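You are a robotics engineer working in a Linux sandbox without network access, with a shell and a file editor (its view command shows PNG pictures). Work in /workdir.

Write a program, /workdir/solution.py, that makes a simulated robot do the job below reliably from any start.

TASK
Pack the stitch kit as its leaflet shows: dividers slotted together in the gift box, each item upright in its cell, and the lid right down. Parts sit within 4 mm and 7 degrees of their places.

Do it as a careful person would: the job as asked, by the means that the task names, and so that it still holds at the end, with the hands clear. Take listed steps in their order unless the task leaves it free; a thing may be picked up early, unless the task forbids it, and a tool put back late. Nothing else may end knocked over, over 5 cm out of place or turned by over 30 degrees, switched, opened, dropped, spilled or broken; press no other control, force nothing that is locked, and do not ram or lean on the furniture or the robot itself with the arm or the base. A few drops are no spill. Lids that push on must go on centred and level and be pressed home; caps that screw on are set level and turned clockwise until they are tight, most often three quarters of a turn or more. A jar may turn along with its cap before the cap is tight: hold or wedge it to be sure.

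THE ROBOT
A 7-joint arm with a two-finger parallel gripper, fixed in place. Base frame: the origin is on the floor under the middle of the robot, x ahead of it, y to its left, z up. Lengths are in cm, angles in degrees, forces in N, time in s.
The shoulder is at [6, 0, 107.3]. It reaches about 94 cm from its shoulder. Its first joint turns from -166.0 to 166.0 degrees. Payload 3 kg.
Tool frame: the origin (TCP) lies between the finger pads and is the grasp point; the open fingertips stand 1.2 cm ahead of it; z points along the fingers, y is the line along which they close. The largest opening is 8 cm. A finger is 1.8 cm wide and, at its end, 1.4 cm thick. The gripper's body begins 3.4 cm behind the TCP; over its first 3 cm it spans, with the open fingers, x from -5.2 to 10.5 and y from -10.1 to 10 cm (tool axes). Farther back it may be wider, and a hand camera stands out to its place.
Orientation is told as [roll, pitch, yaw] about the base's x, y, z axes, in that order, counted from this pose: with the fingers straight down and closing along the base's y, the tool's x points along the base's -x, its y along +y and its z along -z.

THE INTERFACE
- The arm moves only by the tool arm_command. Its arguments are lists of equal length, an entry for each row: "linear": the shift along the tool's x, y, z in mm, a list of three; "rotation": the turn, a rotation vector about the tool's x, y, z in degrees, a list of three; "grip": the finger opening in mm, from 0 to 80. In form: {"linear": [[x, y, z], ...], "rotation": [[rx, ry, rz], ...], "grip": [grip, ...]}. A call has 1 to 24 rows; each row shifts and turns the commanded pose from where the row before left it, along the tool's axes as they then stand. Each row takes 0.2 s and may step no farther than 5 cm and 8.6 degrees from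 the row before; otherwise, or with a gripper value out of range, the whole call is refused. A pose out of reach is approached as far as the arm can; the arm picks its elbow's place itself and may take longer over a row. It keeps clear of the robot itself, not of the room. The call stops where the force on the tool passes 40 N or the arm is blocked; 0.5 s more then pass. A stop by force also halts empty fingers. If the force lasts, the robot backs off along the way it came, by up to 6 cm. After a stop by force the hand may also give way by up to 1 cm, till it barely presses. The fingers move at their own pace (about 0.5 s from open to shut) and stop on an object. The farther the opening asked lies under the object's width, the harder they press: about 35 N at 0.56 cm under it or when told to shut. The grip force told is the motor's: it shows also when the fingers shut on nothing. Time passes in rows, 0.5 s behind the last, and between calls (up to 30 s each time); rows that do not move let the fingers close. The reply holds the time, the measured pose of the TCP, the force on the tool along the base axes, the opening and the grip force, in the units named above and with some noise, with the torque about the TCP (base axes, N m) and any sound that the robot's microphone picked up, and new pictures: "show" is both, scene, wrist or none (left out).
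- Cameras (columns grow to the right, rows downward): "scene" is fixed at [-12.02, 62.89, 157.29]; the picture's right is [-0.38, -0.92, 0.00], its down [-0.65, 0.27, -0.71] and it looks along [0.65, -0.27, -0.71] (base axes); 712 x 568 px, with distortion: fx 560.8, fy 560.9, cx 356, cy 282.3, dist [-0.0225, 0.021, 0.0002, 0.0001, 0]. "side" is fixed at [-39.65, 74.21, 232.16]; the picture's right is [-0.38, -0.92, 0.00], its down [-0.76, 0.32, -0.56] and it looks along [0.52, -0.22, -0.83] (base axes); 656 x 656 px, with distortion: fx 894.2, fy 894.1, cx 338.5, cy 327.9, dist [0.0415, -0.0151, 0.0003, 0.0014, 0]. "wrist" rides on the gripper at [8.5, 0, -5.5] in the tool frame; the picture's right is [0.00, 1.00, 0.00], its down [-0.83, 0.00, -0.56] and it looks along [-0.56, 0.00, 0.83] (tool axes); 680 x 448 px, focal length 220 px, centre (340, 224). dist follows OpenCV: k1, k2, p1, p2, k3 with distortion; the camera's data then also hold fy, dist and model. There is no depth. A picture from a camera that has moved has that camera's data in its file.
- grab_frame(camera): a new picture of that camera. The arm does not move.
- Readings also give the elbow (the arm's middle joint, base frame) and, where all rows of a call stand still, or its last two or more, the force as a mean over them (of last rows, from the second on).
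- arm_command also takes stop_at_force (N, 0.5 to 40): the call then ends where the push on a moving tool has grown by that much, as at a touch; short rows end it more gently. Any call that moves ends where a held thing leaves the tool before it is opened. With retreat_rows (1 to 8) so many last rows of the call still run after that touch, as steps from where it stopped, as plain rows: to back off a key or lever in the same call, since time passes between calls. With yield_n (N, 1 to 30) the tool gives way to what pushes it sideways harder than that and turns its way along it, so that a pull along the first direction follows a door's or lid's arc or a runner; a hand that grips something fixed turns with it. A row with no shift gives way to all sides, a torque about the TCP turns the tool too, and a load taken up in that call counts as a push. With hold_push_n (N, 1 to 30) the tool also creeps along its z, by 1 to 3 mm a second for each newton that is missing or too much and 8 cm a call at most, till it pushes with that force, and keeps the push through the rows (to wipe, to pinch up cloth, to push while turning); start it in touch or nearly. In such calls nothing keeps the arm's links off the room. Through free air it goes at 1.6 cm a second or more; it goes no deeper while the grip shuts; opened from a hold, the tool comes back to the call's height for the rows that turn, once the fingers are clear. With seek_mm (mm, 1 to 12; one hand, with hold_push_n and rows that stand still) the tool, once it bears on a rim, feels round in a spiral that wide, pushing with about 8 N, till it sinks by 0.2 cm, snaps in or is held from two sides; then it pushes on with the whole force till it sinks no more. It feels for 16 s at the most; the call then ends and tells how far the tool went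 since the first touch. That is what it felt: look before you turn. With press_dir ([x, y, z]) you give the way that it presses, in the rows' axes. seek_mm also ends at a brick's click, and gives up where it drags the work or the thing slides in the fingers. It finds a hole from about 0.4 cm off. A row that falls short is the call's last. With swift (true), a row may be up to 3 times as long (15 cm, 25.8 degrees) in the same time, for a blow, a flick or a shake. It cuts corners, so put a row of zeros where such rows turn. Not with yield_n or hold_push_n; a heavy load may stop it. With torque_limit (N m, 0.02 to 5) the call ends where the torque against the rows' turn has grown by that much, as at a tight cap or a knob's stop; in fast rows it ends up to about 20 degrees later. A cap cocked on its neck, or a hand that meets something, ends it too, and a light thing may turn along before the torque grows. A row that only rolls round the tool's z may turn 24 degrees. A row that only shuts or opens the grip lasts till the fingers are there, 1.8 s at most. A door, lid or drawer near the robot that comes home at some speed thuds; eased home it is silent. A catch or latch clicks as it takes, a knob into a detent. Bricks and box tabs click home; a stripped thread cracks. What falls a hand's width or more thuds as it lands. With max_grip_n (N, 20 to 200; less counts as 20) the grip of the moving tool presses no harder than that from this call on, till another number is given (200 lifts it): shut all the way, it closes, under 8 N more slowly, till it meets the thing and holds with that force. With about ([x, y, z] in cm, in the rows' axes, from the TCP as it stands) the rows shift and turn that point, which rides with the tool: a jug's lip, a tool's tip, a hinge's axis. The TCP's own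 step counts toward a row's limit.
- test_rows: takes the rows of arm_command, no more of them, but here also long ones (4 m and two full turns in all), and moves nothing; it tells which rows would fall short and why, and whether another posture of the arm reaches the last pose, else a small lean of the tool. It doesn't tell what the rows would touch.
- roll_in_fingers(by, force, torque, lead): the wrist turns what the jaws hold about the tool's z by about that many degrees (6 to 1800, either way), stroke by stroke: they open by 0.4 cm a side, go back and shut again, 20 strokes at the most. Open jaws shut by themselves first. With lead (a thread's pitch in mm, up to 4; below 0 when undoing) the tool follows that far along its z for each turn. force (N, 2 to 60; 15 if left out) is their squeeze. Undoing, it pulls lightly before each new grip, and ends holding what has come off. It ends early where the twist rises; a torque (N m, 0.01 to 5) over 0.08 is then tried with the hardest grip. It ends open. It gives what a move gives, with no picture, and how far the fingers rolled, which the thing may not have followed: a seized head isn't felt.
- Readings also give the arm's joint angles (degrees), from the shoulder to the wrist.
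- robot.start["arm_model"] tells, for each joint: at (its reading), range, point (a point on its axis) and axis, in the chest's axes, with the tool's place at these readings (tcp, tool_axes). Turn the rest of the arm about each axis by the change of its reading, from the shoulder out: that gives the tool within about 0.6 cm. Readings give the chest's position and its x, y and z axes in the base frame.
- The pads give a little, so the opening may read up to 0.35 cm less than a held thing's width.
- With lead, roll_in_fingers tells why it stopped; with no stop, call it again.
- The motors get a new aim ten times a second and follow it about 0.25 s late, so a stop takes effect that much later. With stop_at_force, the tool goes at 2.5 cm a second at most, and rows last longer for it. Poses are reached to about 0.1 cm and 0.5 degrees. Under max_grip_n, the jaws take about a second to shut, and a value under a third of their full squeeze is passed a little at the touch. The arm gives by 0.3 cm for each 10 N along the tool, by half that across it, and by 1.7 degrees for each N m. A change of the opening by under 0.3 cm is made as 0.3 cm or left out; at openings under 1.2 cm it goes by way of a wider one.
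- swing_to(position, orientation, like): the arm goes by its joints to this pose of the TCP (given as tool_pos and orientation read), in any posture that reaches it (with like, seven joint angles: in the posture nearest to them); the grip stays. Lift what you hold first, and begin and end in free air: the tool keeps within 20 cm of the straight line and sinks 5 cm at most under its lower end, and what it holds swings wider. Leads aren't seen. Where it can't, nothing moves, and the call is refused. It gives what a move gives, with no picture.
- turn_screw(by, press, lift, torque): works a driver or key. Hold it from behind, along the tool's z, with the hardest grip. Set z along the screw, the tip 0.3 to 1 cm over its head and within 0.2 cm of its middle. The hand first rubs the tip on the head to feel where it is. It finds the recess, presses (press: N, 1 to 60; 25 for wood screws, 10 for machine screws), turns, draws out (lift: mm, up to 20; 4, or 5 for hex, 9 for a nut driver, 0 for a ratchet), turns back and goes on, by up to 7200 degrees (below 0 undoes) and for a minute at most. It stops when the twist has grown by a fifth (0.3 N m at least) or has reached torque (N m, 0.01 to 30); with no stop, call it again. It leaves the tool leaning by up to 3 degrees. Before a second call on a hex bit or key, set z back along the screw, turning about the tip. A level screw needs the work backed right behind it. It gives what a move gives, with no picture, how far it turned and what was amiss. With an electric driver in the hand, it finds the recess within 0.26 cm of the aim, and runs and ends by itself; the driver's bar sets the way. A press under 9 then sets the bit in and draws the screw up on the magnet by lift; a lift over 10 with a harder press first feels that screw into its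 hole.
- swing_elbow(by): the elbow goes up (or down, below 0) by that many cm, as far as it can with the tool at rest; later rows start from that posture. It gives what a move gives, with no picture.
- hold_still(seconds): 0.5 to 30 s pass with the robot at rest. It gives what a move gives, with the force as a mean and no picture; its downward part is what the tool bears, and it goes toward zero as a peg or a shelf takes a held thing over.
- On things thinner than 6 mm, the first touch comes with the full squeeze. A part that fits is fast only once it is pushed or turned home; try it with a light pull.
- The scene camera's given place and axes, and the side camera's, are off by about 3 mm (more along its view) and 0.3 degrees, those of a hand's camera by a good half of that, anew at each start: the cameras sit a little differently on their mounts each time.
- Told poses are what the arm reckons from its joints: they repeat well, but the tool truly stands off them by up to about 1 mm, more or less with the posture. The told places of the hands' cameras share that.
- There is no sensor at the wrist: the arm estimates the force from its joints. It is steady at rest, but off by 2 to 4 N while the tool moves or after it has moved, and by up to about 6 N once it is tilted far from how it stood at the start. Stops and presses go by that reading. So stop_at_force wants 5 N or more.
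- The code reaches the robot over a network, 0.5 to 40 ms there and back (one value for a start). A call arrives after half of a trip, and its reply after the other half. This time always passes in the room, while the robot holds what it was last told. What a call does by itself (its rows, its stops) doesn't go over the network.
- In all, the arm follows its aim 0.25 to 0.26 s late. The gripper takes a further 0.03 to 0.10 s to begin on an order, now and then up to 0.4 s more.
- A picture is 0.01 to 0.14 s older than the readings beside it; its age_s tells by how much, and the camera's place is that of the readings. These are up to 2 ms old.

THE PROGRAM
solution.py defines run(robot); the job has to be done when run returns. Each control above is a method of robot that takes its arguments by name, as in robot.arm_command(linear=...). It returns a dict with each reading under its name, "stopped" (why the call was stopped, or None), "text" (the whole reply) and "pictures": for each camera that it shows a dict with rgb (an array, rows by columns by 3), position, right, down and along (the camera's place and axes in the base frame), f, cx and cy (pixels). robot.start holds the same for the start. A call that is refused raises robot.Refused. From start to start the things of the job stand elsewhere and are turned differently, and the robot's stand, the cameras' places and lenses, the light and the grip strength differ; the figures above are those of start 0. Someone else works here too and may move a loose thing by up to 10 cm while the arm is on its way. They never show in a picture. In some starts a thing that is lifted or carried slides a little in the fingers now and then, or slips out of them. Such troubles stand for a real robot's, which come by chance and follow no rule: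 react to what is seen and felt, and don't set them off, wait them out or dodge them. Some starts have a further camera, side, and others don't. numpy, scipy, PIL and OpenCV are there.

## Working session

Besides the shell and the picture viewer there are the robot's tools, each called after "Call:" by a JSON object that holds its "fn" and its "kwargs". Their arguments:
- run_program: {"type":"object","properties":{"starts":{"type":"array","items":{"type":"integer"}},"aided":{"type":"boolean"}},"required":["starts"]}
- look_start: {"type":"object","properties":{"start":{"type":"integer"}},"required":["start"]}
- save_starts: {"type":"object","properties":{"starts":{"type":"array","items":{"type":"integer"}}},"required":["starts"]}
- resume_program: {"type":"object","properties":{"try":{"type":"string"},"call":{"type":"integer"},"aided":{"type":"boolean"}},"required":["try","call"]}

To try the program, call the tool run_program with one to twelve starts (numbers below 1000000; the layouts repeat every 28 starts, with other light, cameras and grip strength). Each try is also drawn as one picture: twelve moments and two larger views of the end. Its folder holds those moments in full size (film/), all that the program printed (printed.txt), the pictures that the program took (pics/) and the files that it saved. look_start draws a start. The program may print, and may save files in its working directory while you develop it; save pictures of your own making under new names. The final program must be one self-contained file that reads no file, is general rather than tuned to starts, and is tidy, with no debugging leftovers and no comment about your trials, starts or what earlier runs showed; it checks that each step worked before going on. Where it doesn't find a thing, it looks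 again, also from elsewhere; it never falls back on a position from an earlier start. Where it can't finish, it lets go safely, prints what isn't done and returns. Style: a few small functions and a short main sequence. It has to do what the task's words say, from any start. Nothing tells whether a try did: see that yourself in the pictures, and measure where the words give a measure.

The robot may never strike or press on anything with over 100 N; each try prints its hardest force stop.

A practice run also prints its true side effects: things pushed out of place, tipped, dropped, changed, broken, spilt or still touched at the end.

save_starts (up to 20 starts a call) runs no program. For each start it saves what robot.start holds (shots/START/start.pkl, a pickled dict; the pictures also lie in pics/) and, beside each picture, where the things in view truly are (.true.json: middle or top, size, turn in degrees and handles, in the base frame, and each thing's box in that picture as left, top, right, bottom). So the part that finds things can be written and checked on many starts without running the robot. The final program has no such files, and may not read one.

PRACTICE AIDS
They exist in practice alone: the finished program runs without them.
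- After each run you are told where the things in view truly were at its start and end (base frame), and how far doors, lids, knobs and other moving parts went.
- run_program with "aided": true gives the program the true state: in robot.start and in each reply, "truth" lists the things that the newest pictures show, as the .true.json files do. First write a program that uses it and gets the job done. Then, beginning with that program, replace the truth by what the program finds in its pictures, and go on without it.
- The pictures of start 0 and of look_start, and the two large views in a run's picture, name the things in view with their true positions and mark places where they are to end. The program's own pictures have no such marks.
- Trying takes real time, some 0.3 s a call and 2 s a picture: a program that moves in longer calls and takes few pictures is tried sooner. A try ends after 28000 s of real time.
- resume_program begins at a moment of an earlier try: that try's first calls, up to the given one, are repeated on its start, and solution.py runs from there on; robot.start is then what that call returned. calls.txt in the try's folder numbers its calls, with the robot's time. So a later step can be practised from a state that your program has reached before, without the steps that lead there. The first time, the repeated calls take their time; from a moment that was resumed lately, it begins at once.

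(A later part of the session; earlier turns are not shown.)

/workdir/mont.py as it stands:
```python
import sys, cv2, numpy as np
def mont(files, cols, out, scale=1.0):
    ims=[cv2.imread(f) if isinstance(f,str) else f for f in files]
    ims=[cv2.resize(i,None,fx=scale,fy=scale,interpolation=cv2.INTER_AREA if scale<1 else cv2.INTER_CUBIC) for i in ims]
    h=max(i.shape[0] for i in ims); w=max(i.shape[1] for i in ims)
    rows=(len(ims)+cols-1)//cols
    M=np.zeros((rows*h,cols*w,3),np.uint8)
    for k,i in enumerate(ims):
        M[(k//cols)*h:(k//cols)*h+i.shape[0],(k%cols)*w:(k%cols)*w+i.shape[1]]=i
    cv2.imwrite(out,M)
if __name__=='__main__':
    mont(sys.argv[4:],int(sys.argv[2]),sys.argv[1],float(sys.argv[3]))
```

View /workdir/v/a.png

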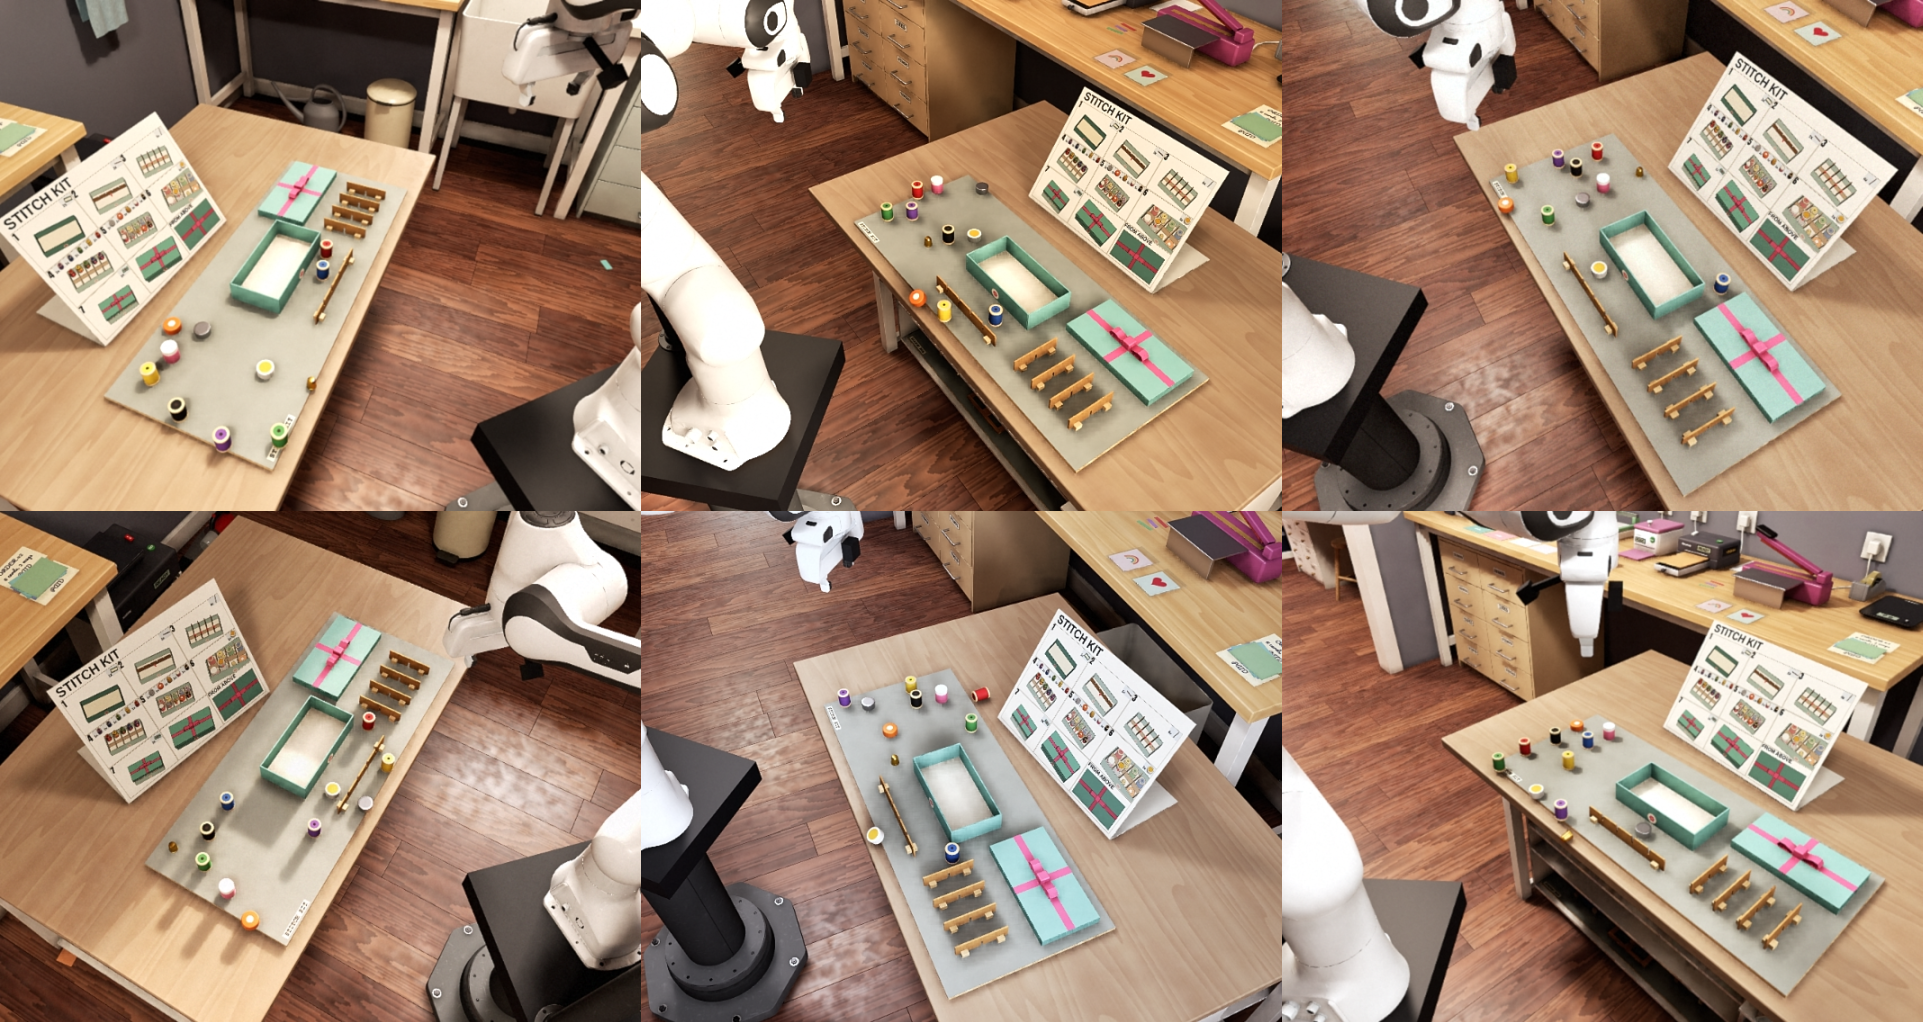

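View /workdir/v/b.png

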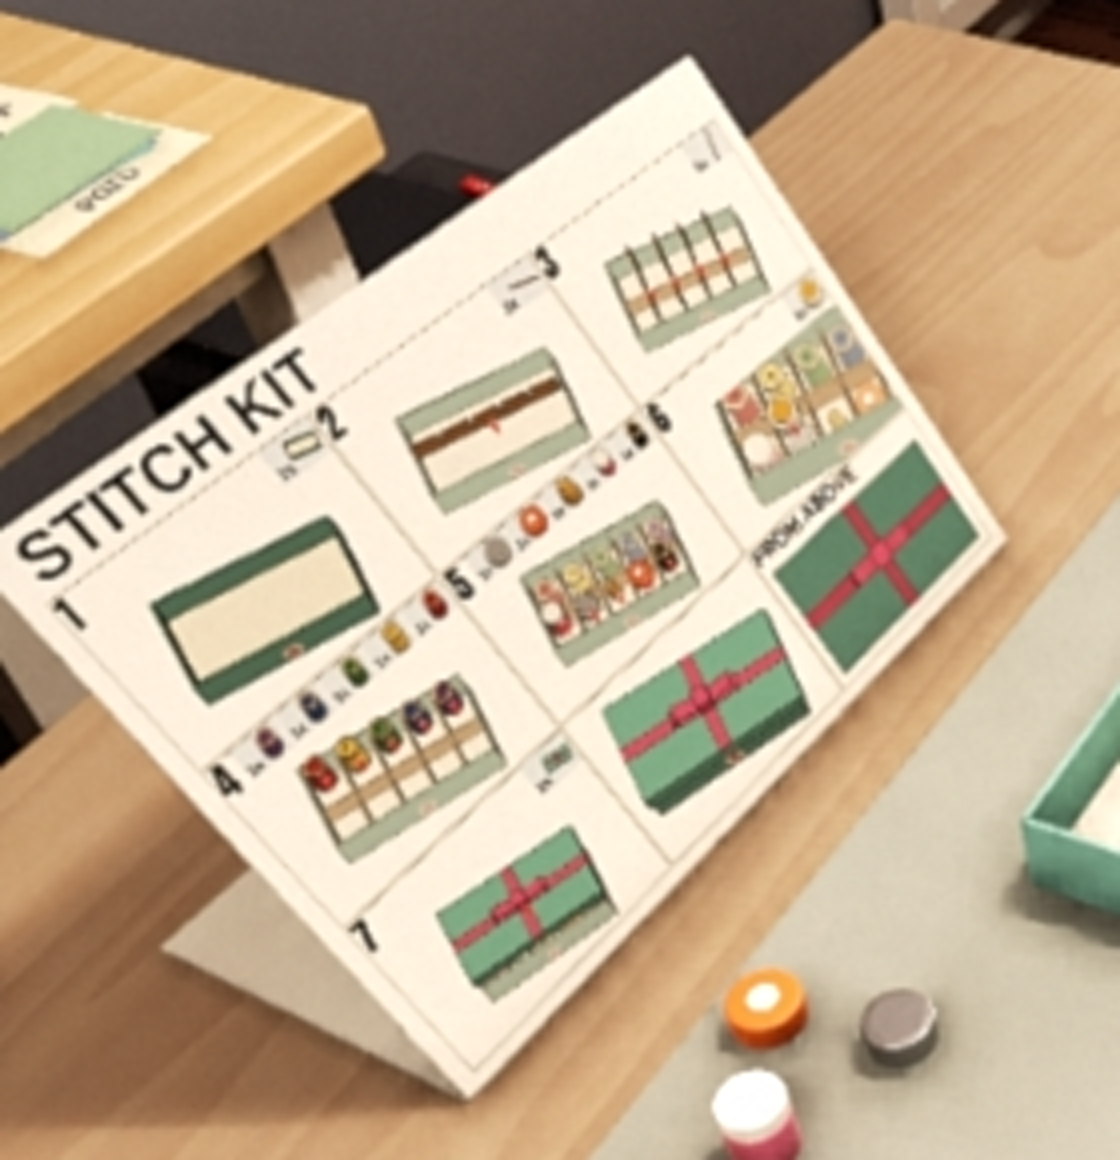

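View /workdir/v/c.png

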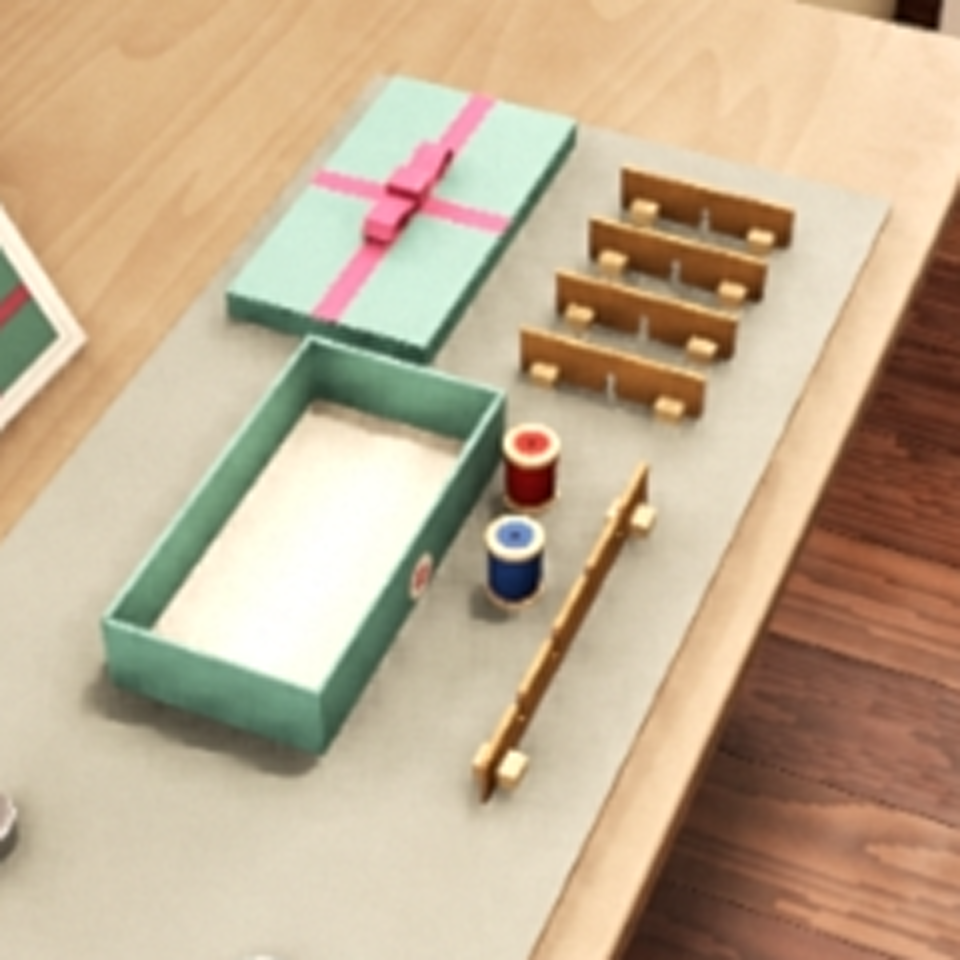

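```bash
cd /workdir; python3 mont.py v/a.png 3 0.9 $(for s in 6 7 8 9 10 11; do echo shots/$s/pics/000_scene.png; done); python3 mont.py v/b.png 3 0.9 $(for s in 12 13 14 15 16 17; do echo shots/$s/pics/000_scene.png; done); python3 mont.py v/c.png 4 0.7 $(for s in 18 19 20 21 22 23 24 25 26 27; do echo shots/$s/pics/000_scene.png; done)
python3 -c "
import json,glob
for s in range(28):
    T={}
    for f in glob.glob(f'shots/{s}/pics/*.true.json'):
        for t in json.load(open(f))['things']:
            T[(t['name'],tuple(t['centre']))]=t
    print(s,len(T))
    for t in T.values():
        if s<3 or t['tilt'] or 'box' in t['name'] or 'lid' in t['name'] or 'long' in t['name']: print('   ',t['name'],t['centre'],t['size'],t['yaw'],t['tilt'],t['foot_top_z'], [k for k in t if k not in ('name','centre','size','yaw','tilt','foot_top_z','box')])
"
```

```text
0 16
    teal gift box [63.3, 42.1, 77.2] [21.8, 11.3, 4.6] -45.0 0 [74.9, 79.5] []
    long divider [53.7, 32.5, 76.4] [21.0, 0.3, 3.0] -45.0 0 [74.9, 77.9] []
    short divider [69.3, 23.3, 76.4] [10.5, 0.3, 3.0] 45.0 0 [74.9, 77.9] []
    short divider [73.0, 19.6, 76.4] [10.5, 0.3, 3.0] 45.0 0 [74.9, 77.9] []
    short divider [76.7, 16.0, 76.4] [10.5, 0.3, 3.0] 45.0 0 [74.9, 77.9] []
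    short divider [80.3, 12.3, 76.4] [10.5, 0.3, 3.0] 45.0 0 [74.9, 77.9] []
    red thread spool [63.7, 30.3, 76.8] [2.8, 2.8, 3.8] 31.0 0 [74.9, 78.7] []
    yellow thread spool [46.0, 72.6, 76.8] [2.8, 2.8, 3.8] 8.0 0 [74.9, 78.7] []
    green thread spool [26.0, 54.6, 76.8] [2.8, 2.8, 3.8] 156.0 0 [74.9, 78.7] []
    blue thread spool [58.1, 33.6, 76.8] [2.8, 2.8, 3.8] -69.0 0 [74.9, 78.7] []
    purple thread spool [29.0, 63.5, 76.8] [2.8, 2.8, 3.8] -6.0 0 [74.9, 78.7] []
    black thread spool [37.0, 69.2, 76.8] [2.8, 2.8, 3.8] 80.0 0 [74.9, 78.7] []
    pink bead pot [49.4, 68.2, 76.7] [3.0, 3.0, 3.7] 0.0 0 [74.9, 78.6] []
    brass thimble [33.8, 45.8, 76.0] [1.9, 1.9, 2.2] 31.0 0 [74.9, 77.1] []
    orange tape measure [56.2, 66.8, 75.7] [3.5, 3.5, 1.7] -137.0 0 [74.9, 76.6] []
    silver pin tin [52.9, 61.5, 75.7] [3.3, 3.3, 1.7] 139.0 0 [74.9, 76.6] []
1 16
    teal gift box [49.1, 42.1, 77.2] [21.8, 11.3, 4.6] -45.0 0 [74.9, 79.5] []
    long divider [39.6, 32.5, 76.4] [21.0, 0.3, 3.0] -45.0 0 [74.9, 77.9] []
    short divider [55.2, 23.3, 76.4] [10.5, 0.3, 3.0] 45.0 0 [74.9, 77.9] []
    short divider [58.8, 19.7, 76.4] [10.5, 0.3, 3.0] 45.0 0 [74.9, 77.9] []
    short divider [62.5, 16.0, 76.4] [10.5, 0.3, 3.0] 45.0 0 [74.9, 77.9] []
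    short divider [66.2, 12.3, 76.4] [10.5, 0.3, 3.0] 45.0 0 [74.9, 77.9] []
    red thread spool [20.8, 69.9, 76.8] [2.8, 2.8, 3.8] -65.0 0 [74.9, 78.7] []
    yellow thread spool [35.6, 30.9, 76.8] [2.8, 2.8, 3.8] 26.0 0 [74.9, 78.7] []
    green thread spool [15.6, 60.1, 76.8] [2.8, 2.8, 3.8] -59.0 0 [74.9, 78.7] []
    blue thread spool [46.1, 31.5, 76.8] [2.8, 2.8, 3.8] -85.0 0 [74.9, 78.7] []
    purple thread spool [21.4, 61.4, 76.8] [2.8, 2.8, 3.8] 11.0 0 [74.9, 78.7] []
    black thread spool [31.7, 54.5, 76.8] [2.8, 2.8, 3.8] -54.0 0 [74.9, 78.7] []
    pink bead pot [25.2, 73.0, 76.7] [3.0, 3.0, 3.7] -85.0 0 [74.9, 78.6] []
    brass thimble [27.4, 52.4, 76.0] [1.9, 1.9, 2.2] 157.0 0 [74.9, 77.1] []
    orange tape measure [29.0, 34.8, 75.4] [3.5, 3.5, 1.7] 14.0 26 [73.6, 77.2] []
    silver pin tin [36.5, 74.8, 75.7] [3.3, 3.3, 1.7] 103.0 0 [74.9, 76.6] []
2 16
    teal gift box [59.8, 38.5, 77.2] [21.8, 11.3, 4.6] -45.0 0 [74.9, 79.5] []
    long divider [49.9, 28.6, 76.4] [21.0, 0.3, 3.0] -44.0 0 [74.9, 77.9] []
    short divider [65.6, 19.6, 76.4] [10.5, 0.3, 3.0] 46.0 0 [74.9, 77.9] []
    short divider [69.3, 15.9, 76.4] [10.5, 0.3, 3.0] 46.0 0 [74.9, 77.9] []
    short divider [73.0, 12.3, 76.4] [10.5, 0.3, 3.0] 46.0 0 [74.9, 77.9] []
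    short divider [76.7, 8.7, 76.4] [10.5, 0.3, 3.0] 46.0 0 [74.9, 77.9] []
    red thread spool [40.2, 67.5, 76.8] [2.8, 2.8, 3.8] -160.0 0 [74.9, 78.7] []
    yellow thread spool [23.2, 54.8, 76.8] [2.8, 2.8, 3.8] -149.0 0 [74.9, 78.7] []
    green thread spool [35.7, 44.9, 76.8] [2.8, 2.8, 3.8] 20.0 0 [74.9, 78.7] []
    blue thread spool [74.7, 37.5, 76.8] [2.8, 2.8, 3.8] -137.0 0 [74.9, 78.7] []
    purple thread spool [32.1, 62.4, 76.8] [2.8, 2.8, 3.8] 151.0 0 [74.9, 78.7] []
    black thread spool [37.1, 60.7, 76.8] [2.8, 2.8, 3.8] 127.0 0 [74.9, 78.7] []
    pink bead pot [44.5, 57.7, 76.7] [3.0, 3.0, 3.7] -177.0 0 [74.9, 78.6] []
    brass thimble [51.5, 64.5, 76.0] [1.9, 1.9, 2.2] 96.0 0 [74.9, 77.1] []
    orange tape measure [25.2, 46.1, 75.7] [3.5, 3.5, 1.7] 138.0 0 [74.9, 76.6] []
    silver pin tin [41.3, 52.3, 75.7] [3.3, 3.3, 1.7] 121.0 0 [74.9, 76.6] []
3 16
    teal gift box [52.7, 45.6, 77.2] [21.8, 11.3, 4.6] -45.0 0 [74.9, 79.5] []
    long divider [43.1, 36.1, 76.4] [21.0, 0.3, 3.0] -45.0 0 [74.9, 77.9] []
4 16
    teal gift box [63.3, 27.9, 77.2] [21.8, 11.3, 4.6] -45.0 0 [74.9, 79.5] []
    long divider [53.7, 18.4, 76.4] [21.0, 0.3, 3.0] -45.0 0 [74.9, 77.9] []
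    red thread spool [56.9, 60.3, 75.4] [2.8, 2.8, 3.8] -43.0 90 [73.7, 77.0] []
5 16
    teal gift box [56.2, 42.1, 77.2] [21.8, 11.3, 4.6] -45.0 0 [74.9, 79.5] []
    long divider [46.7, 32.5, 76.4] [21.0, 0.3, 3.0] -45.0 0 [74.9, 77.9] []
    brass thimble [34.7, 33.5, 74.8] [1.9, 1.9, 2.2] -47.0 96 [73.5, 76.1] []
6 16
    teal gift box [56.2, 49.1, 77.2] [21.8, 11.3, 4.6] -45.0 0 [74.9, 79.5] []
    long divider [46.7, 39.6, 76.4] [21.0, 0.3, 3.0] -45.0 0 [74.9, 77.9] []
    silver pin tin [16.9, 61.3, 75.5] [3.3, 3.3, 1.7] -136.0 29 [73.9, 77.0] []
7 16
    teal gift box [63.3, 42.1, 77.2] [21.8, 11.3, 4.6] -45.0 0 [74.9, 79.5] []
    long divider [53.7, 32.5, 76.4] [21.0, 0.3, 3.0] -45.0 0 [74.9, 77.9] []
    orange tape measure [34.2, 43.8, 75.4] [3.5, 3.5, 1.7] 27.0 26 [73.7, 77.2] []
8 16
    teal gift box [49.1, 42.1, 77.2] [21.8, 11.3, 4.6] -45.0 0 [74.9, 79.5] []
    long divider [39.6, 32.5, 76.4] [21.0, 0.3, 3.0] -45.0 0 [74.9, 77.9] []
    purple thread spool [9.6, 63.6, 75.4] [2.8, 2.8, 3.8] 42.0 90 [73.4, 77.3] []
    pink bead pot [42.8, 75.6, 75.5] [3.0, 3.0, 3.7] -44.0 90 [73.5, 77.5] []
9 16
    teal gift box [52.7, 45.6, 77.2] [21.8, 11.3, 4.6] -45.0 0 [74.9, 79.5] []
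    long divider [43.1, 36.1, 76.4] [21.0, 0.3, 3.0] -45.0 0 [74.9, 77.9] []
    silver pin tin [11.9, 59.3, 75.5] [3.3, 3.3, 1.7] -152.0 30 [73.8, 77.2] []
10 16
    teal gift box [59.8, 38.5, 77.2] [21.8, 11.3, 4.6] -45.0 0 [74.9, 79.5] []
    long divider [50.2, 29.0, 76.4] [21.0, 0.3, 3.0] -45.0 0 [74.9, 77.9] []
    silver pin tin [49.1, 72.0, 75.5] [3.3, 3.3, 1.7] 142.0 31 [73.8, 77.2] []
11 16
    teal gift box [63.3, 35.0, 77.2] [21.8, 11.3, 4.6] -45.0 0 [74.9, 79.5] []
    long divider [53.7, 25.5, 76.4] [21.0, 0.3, 3.0] -45.0 0 [74.9, 77.9] []
12 16
    teal gift box [66.8, 38.5, 77.2] [21.8, 11.3, 4.6] -45.0 0 [74.9, 79.5] []
    long divider [57.0, 28.5, 76.4] [21.0, 0.3, 3.0] -44.0 0 [74.9, 77.9] []
13 16
    teal gift box [63.3, 35.0, 77.2] [21.8, 11.3, 4.6] -45.0 0 [74.9, 79.5] []
    long divider [53.4, 25.1, 76.4] [21.0, 0.3, 3.0] -45.0 0 [74.9, 77.9] []
14 16
    teal gift box [63.3, 35.0, 77.2] [21.8, 11.3, 4.6] -45.0 0 [74.9, 79.5] []
    long divider [53.7, 25.4, 76.4] [21.0, 0.3, 3.0] -45.0 0 [74.9, 77.9] []
    yellow thread spool [22.9, 55.8, 75.4] [2.8, 2.8, 3.8] -140.0 90 [73.4, 77.3] []
15 16
    teal gift box [56.2, 27.9, 77.2] [21.8, 11.3, 4.6] -45.0 0 [74.9, 79.5] []
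    long divider [46.7, 18.4, 76.4] [21.0, 0.3, 3.0] -45.0 0 [74.9, 77.9] []
    orange tape measure [25.2, 31.2, 75.4] [3.5, 3.5, 1.7] 119.0 23 [73.7, 77.0] []
16 16
    teal gift box [49.2, 42.1, 77.2] [21.8, 11.3, 4.6] -45.0 0 [74.9, 79.5] []
    long divider [39.6, 32.5, 76.4] [21.0, 0.3, 3.0] -45.0 0 [74.9, 77.9] []
17 16
    teal gift box [63.3, 27.9, 77.2] [21.8, 11.3, 4.6] -45.0 0 [74.9, 79.5] []
    long divider [53.7, 18.4, 76.4] [21.0, 0.3, 3.0] -45.0 0 [74.9, 77.9] []
18 16
    teal gift box [52.7, 31.5, 77.2] [21.8, 11.3, 4.6] -45.0 0 [74.9, 79.5] []
    long divider [43.1, 21.9, 76.4] [21.0, 0.3, 3.0] -45.0 0 [74.9, 77.9] []
    red thread spool [45.1, 65.9, 75.4] [2.8, 2.8, 3.8] -39.0 90 [73.7, 77.0] []
19 16
    teal gift box [49.2, 35.0, 77.2] [21.8, 11.3, 4.6] -45.0 0 [74.9, 79.5] []
    long divider [39.6, 25.4, 76.4] [21.0, 0.3, 3.0] -45.0 0 [74.9, 77.9] []
20 16
    teal gift box [56.2, 35.0, 77.2] [21.8, 11.3, 4.6] -45.0 0 [74.9, 79.5] []
    long divider [46.7, 25.4, 76.4] [21.0, 0.3, 3.0] -45.0 0 [74.9, 77.9] []
21 16
    teal gift box [52.7, 38.5, 77.2] [21.8, 11.3, 4.6] -45.0 0 [74.9, 79.5] []
    long divider [43.1, 29.0, 76.4] [21.0, 0.3, 3.0] -45.0 0 [74.9, 77.9] []
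    silver pin tin [25.3, 69.2, 75.4] [3.3, 3.3, 1.7] 35.0 23 [73.8, 76.9] []
22 16
    teal gift box [56.2, 42.1, 77.2] [21.8, 11.3, 4.6] -45.0 0 [74.9, 79.5] []
    long divider [46.7, 32.5, 76.4] [21.0, 0.3, 3.0] -45.0 0 [74.9, 77.9] []
23 16
    teal gift box [59.8, 38.5, 77.2] [21.8, 11.3, 4.6] -45.0 0 [74.9, 79.5] []
    long divider [50.2, 29.0, 76.4] [21.0, 0.3, 3.0] -45.0 0 [74.9, 77.9] []
24 16
    teal gift box [56.2, 27.9, 77.2] [21.8, 11.3, 4.6] -45.0 0 [74.9, 79.5] []
    long divider [46.7, 18.4, 76.4] [21.0, 0.3, 3.0] -45.0 0 [74.9, 77.9] []
25 16
    teal gift box [56.2, 27.9, 77.2] [21.8, 11.3, 4.6] -45.0 0 [74.9, 79.5] []
    long divider [46.7, 18.4, 76.4] [21.0, 0.3, 3.0] -45.0 0 [74.9, 77.9] []
    yellow thread spool [26.0, 58.7, 75.4] [2.8, 2.8, 3.8] 49.0 90 [73.4, 77.3] []
26 16
    teal gift box [63.3, 35.0, 77.2] [21.8, 11.3, 4.6] -45.0 0 [74.9, 79.5] []
    long divider [53.7, 25.4, 76.4] [21.0, 0.3, 3.0] -45.0 0 [74.9, 77.9] []
    blue thread spool [29.1, 61.6, 75.4] [2.8, 2.8, 3.8] 39.0 90 [73.7, 77.0] []
    pink bead pot [35.9, 68.9, 75.5] [3.0, 3.0, 3.7] 47.0 90 [73.5, 77.5] []
27 16
    teal gift box [56.2, 35.0, 77.2] [21.8, 11.3, 4.6] -45.0 0 [74.9, 79.5] []
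    long divider [46.7, 25.4, 76.4] [21.0, 0.3, 3.0] -45.0 0 [74.9, 77.9] []
    red thread spool [48.9, 68.0, 75.4] [2.8, 2.8, 3.8] 133.0 90 [73.7, 77.0] []
    silver pin tin [39.8, 24.2, 75.5] [3.3, 3.3, 1.7] 6.0 28 [73.6, 77.3] []
```

View /workdir/v/a.png

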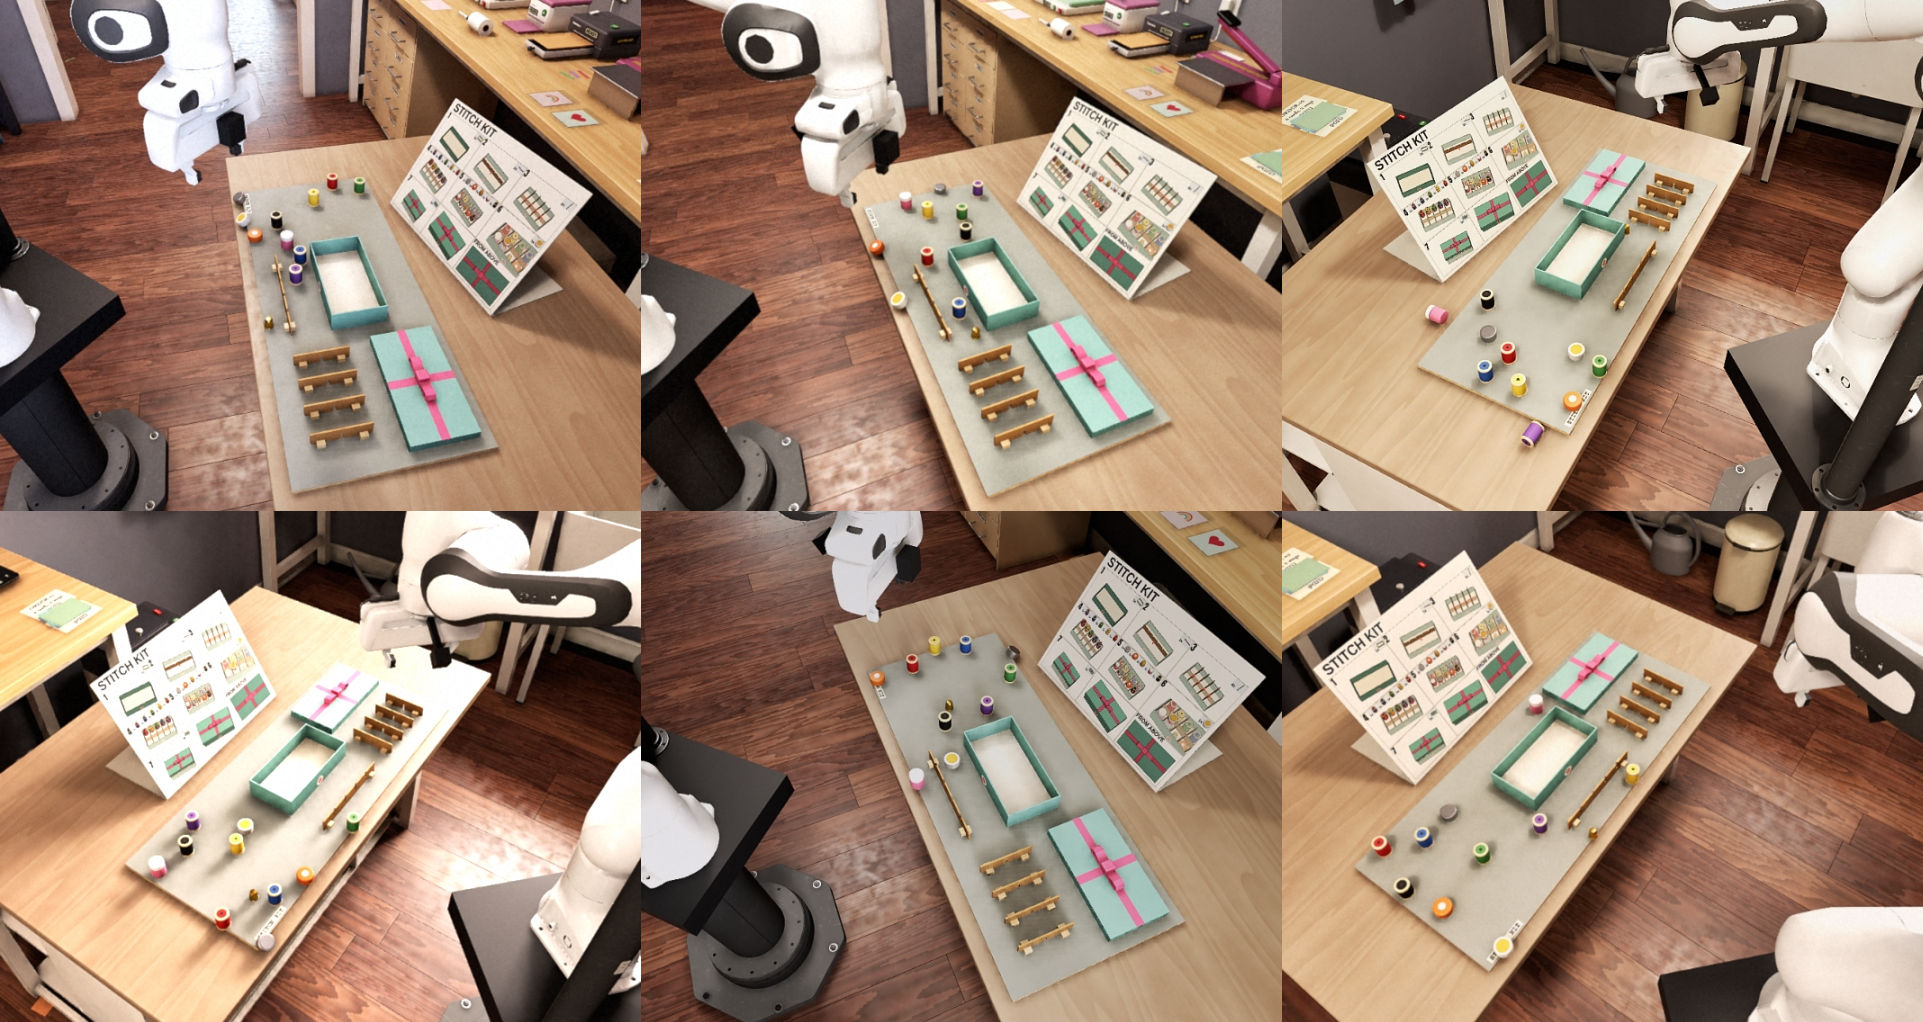

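View /workdir/v/b.png

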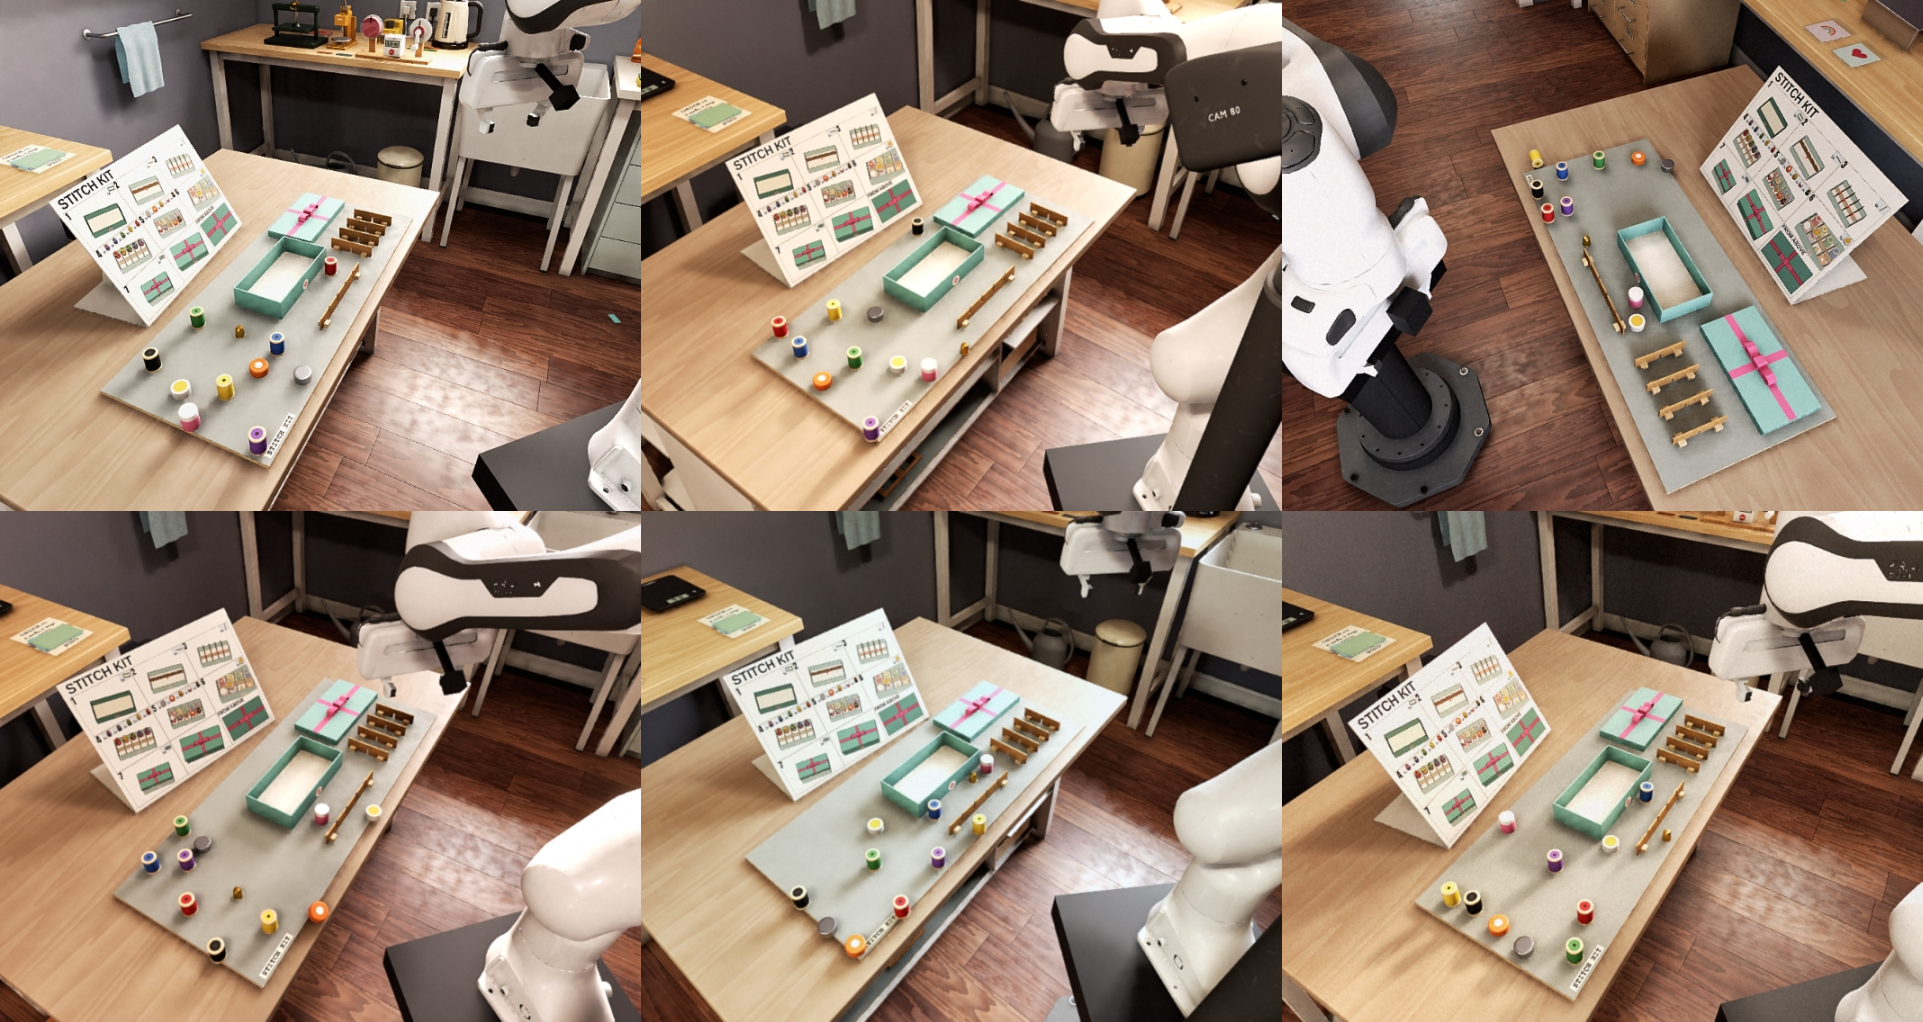

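View /workdir/v/c.png

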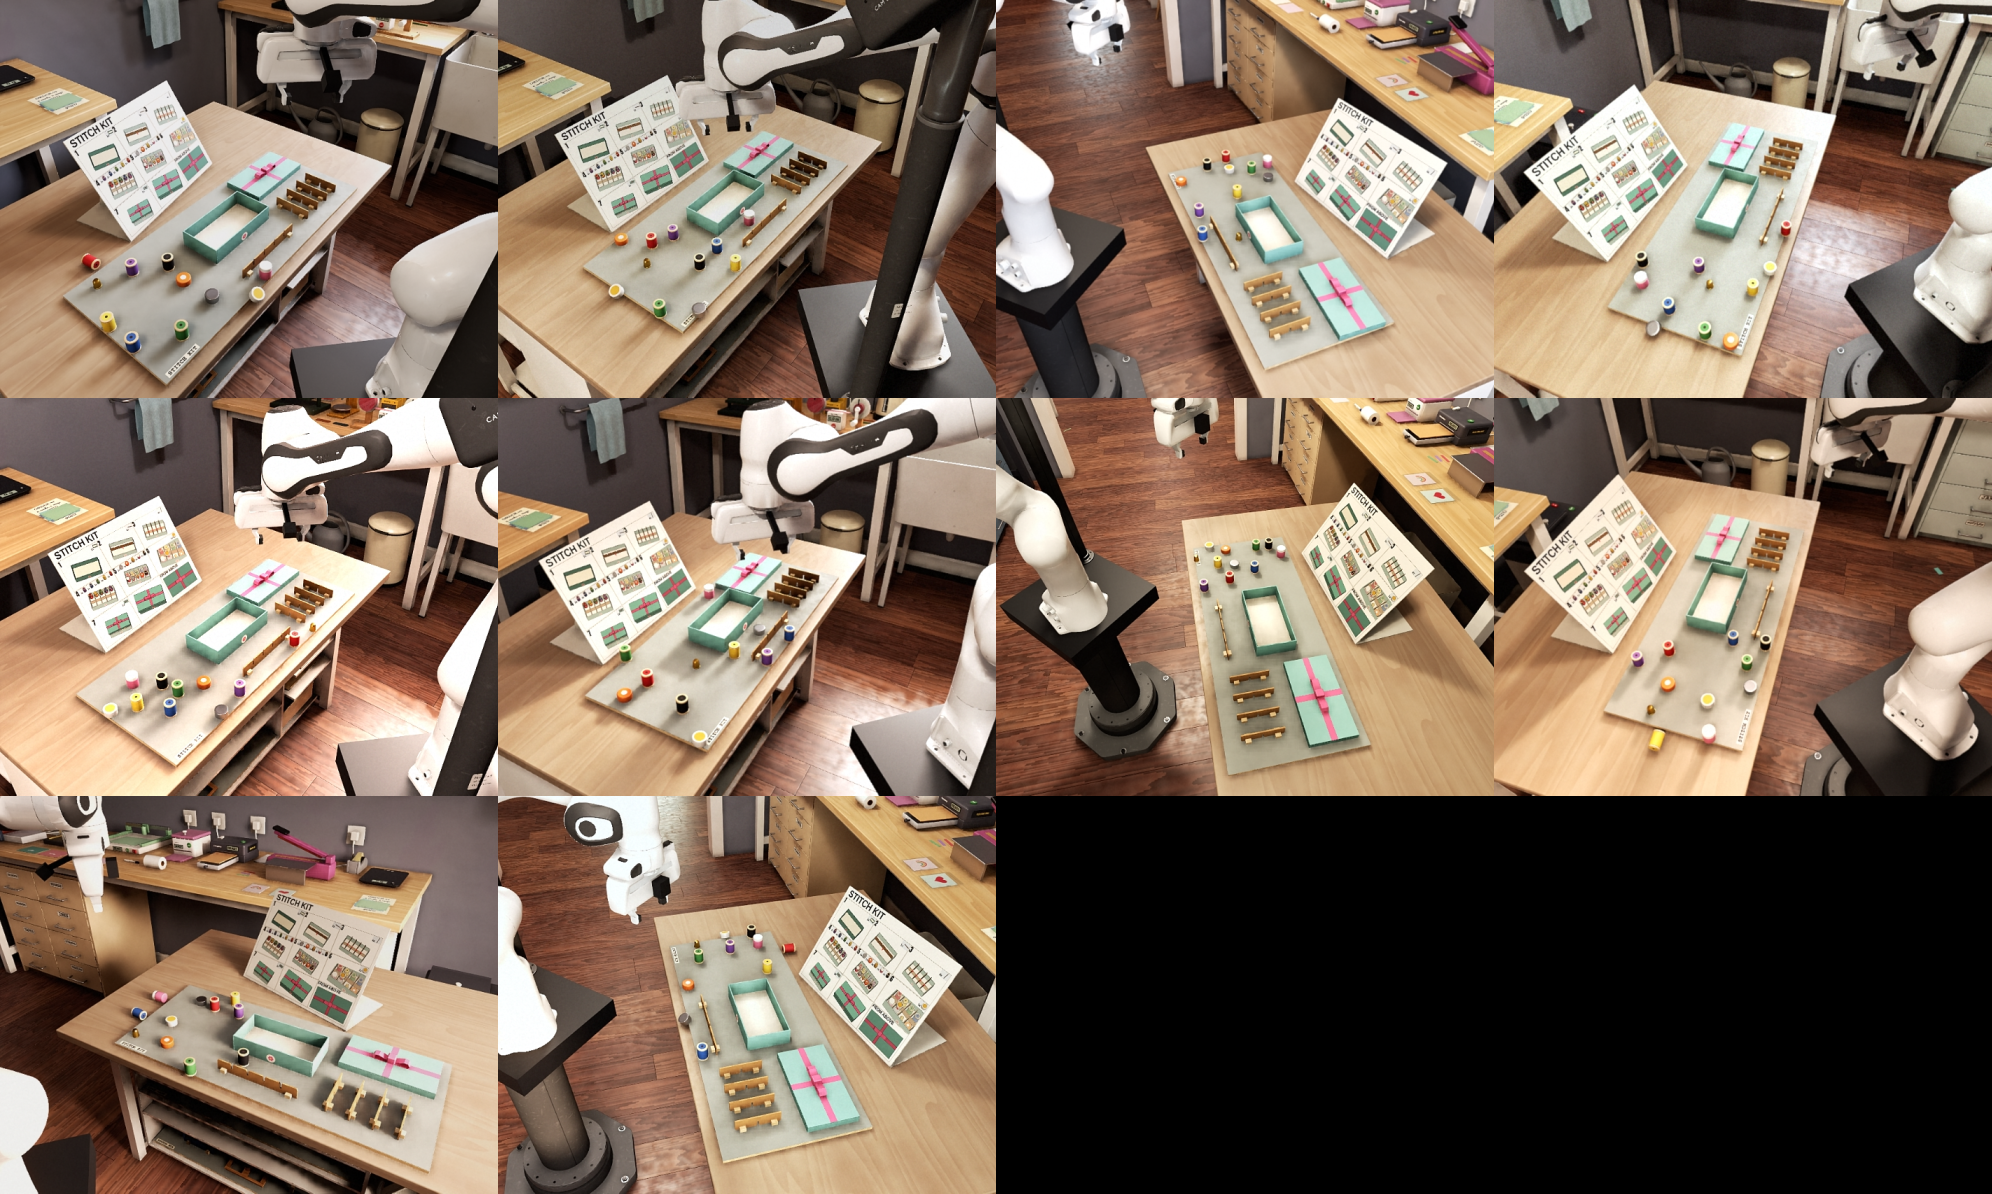

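```bash
cd /workdir; cat > geo.py <<'EOF'
import numpy as np, cv2, json, pickle
def unproj(c, px):
    px=np.atleast_2d(np.array(px,float))
    K=np.array([[c['f'],0,c['cx']],[0,c.get('fy',c['f']),c['cy']],[0,0,1]])
    n=cv2.undistortPoints(px[:,None],K,np.array(c.get('dist',np.zeros(5)),float))[:,0]
    return n[:,:1]*np.array(c['right'])+n[:,1:]*np.array(c['down'])+np.array(c['along'])
def onz(c,px,z):
    d=unproj(c,px); p=np.array(c['position'])
    return p+d*((z-p[2])/d[:,2:])
def proj(c,P):
    P=np.atleast_2d(P)-np.array(c['position'])
    q=np.stack([P@np.array(c['right']),P@np.array(c['down']),P@np.array(c['along'])],-1)
    x,y=q[...,0]/q[...,2],q[...,1]/q[...,2]
    if 'dist' in c:
        k1,k2,p1,p2,k3=c['dist']; r=x*x+y*y; s=1+r*(k1+r*(k2+r*k3))
        x,y=x*s+2*p1*x*y+p2*(r+2*x*x), y*s+p1*(r+2*y*y)+2*p2*x*y
    return np.stack([c['f']*x+c['cx'],c.get('fy',c['f'])*y+c['cy']],-1)
def tri(cs,pxs):
    A=np.zeros((3,3));b=np.zeros(3)
    for c,p in zip(cs,pxs):
        d=unproj(c,p)[0]; d/=np.linalg.norm(d); M=np.eye(3)-np.outer(d,d); A+=M; b+=M@np.array(c['position'])
    return np.linalg.solve(A,b)
def start(s): return pickle.load(open(f'/workdir/shots/{s}/start.pkl','rb'))
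def loadpic(f):
    c=json.load(open(f[:-4]+'.json')); c['rgb']=cv2.imread(f)[...,::-1].copy()
    for k in ('position','right','down','along'): c[k]=np.array(c[k])
    return c
EOF
python3 -c "
from geo import *
p=start(0)['pictures']
U=np.array([[.7071,-.7071,0],[.7071,.7071,0],[0,0,1]])
b=np.array([63.3,42.1,0])
for n,P in [('bl',onz(p['scene'],(117,384),73.6)[0]),('br',onz(p['scene'],(251,244),73.6)[0]),('tr',tri([p['scene'],p['side']],[(172,124),(157,161)])),('mat',onz(p['scene'],(117,443),74.9)[0]),('mat',onz(p['scene'],(302,517),74.9)[0]),('mat',onz(p['scene'],(452,211),74.9)[0]),('table',onz(p['scene'],(484,172),73.6)[0])]:
    print(n,P.round(1),(U@(P-b)).round(1))
"
```

```text
bl [58.2 80.2 73.6] [-30.5  23.4  73.6]
br [86.3 48.  73.6] [12.1 20.4 73.6]
tr [ 94.3  58.3 101.7] [ 10.5  33.4 101.7]
mat [45.2 81.1 74.9] [-40.4  14.8  74.9]
mat [22.4 57.2 74.9] [-39.6 -18.3  74.9]
mat [78.   0.7 74.9] [ 39.7 -18.9  74.9]
table [ 90.9 -16.5  73.6] [ 60.9 -21.9  73.6]
```

Call:
{"fn": "look_start", "kwargs": {"start": 26}}

```text
t: 0.0
tool_pos: [25.06, 50.01, 114.6]
orientation: [0.0, 0.0, -0.1]
ft_force: [0.0, 0.0, 0.0]
moment: [0.0, 0.0, 0.0]
gripper_width: 8.0
finger_force: 0.0
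joint angles: [68.1, -4.6, 1.0, 112.9, 0.1, 71.8, 69.1]
elbow: [8.0, 5.29, 139.52]
chest position: [-0.01, -0.01, 107.3]
chest axes: [[1.0, -0.0002, 0.0], [0.0002, 1.0, 0.0], [0.0, 0.0, 1.0]]
pictures: runs/003_start26/pics/000_scene.png, runs/003_start26/pics/000_wrist.png, runs/003_start26/pics/000_side.png
```

View /workdir/runs/003_start26/pics/000_wrist.png

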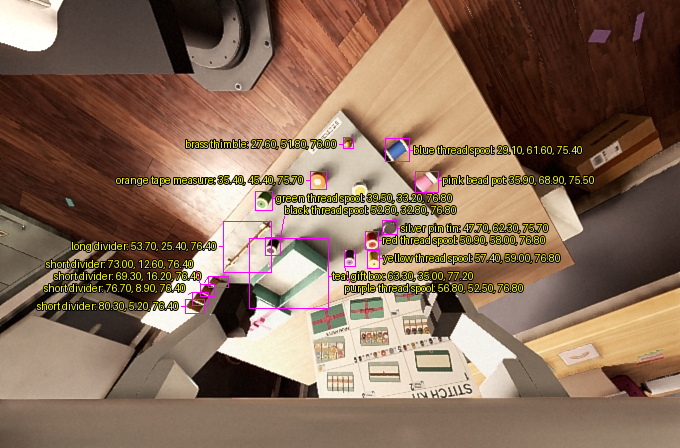

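```bash
cd /workdir; cat > solution.py <<'EOF'
import numpy as np, cv2
from scipy.spatial.transform import Rotation as Rot
R0=np.diag([-1.,1,-1])
def ori(o): return Rot.from_euler('xyz',o,degrees=True).as_matrix()@R0
class Arm:
    def __init__(s,robot):
        s.r=robot; s.last=robot.start; s.p=np.array(s.last['tool_pos']); s.R=ori(s.last['orientation']); s.g=80
    def go(s,p,R=None,g=None,step=4.5,**k):
        p=np.array(p,float); R=s.R if R is None else R; g=s.g if g is None else g
        rv=Rot.from_matrix(s.R.T@R).as_rotvec(degrees=True)
        n=int(max(1,np.ceil(np.linalg.norm(p-s.p)/step),np.ceil(np.linalg.norm(rv)/8.3)))
        lin=[];Rk=s.R
        for i in range(n):
            lin.append((Rk.T@(p-s.p)/n*10).tolist()); Rk=Rk@Rot.from_rotvec(rv/n,degrees=True).as_matrix()
        for i in range(0,n,24):
            L=lin[i:i+24]
            s.last=s.r.arm_command(linear=L,rotation=[(rv/n).tolist()]*len(L),grip=[g]*len(L),**k)
        s.p,s.R,s.g=p,R,g
        print('go',p.round(2),'->',s.last['tool_pos'],s.last['orientation'],s.last['ft_force'],s.last['stopped'],s.last['joint angles'],s.last['t'])
        return s.last
    def pic(s,c='wrist'):
        return s.r.grab_frame(camera=c)
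def run(robot):
    a=Arm(robot)
    T=robot.start['truth']
    print(T if not isinstance(T,dict) else T.keys())
    b=np.array([63.3,42.1,0]); U=np.array([.7071,-.7071,0]);V=np.array([.7071,.7071,0]);Z=np.array([0,0,1.])
    W=lambda u,v,z:b+u*U+v*V+z*Z
    Rv=ori([0,0,45])
    Rl=Rv@Rot.from_euler('y',-20,degrees=True).as_matrix()
    a.go(W(0,0,110),Rv); r=a.pic(); print(r['text']); print(r.get('truth'))
    for u,v,z in [(-8,14,97),(-20,17,93),(-8,17,93),(4,16,93),(4,14,88),(-8,15,88),(-20,16,88)]:
        a.go(W(u,v,z),Rl); a.pic()
    a.go(W(0,0,100),Rv); a.pic()
    for u,v,z in [(0,0,90),(0,0,84),(0,-13,84),(25,-9,86),(25,8,86),(-25,0,92),(-25,-10,84)]:
        a.go(W(u,v,z),Rv); a.pic()
    a.go(W(25,-9,90),ori([0,0,-45])); a.pic()
    a.go(W(17.5,-9,82),ori([0,0,-45])); a.pic()
    a.go(W(25,8,86),ori([0,0,-45])); a.pic()
    a.go(W(0,0,86),ori([0,0,-45])); a.pic()
EOF
```

```text
(no output)
```

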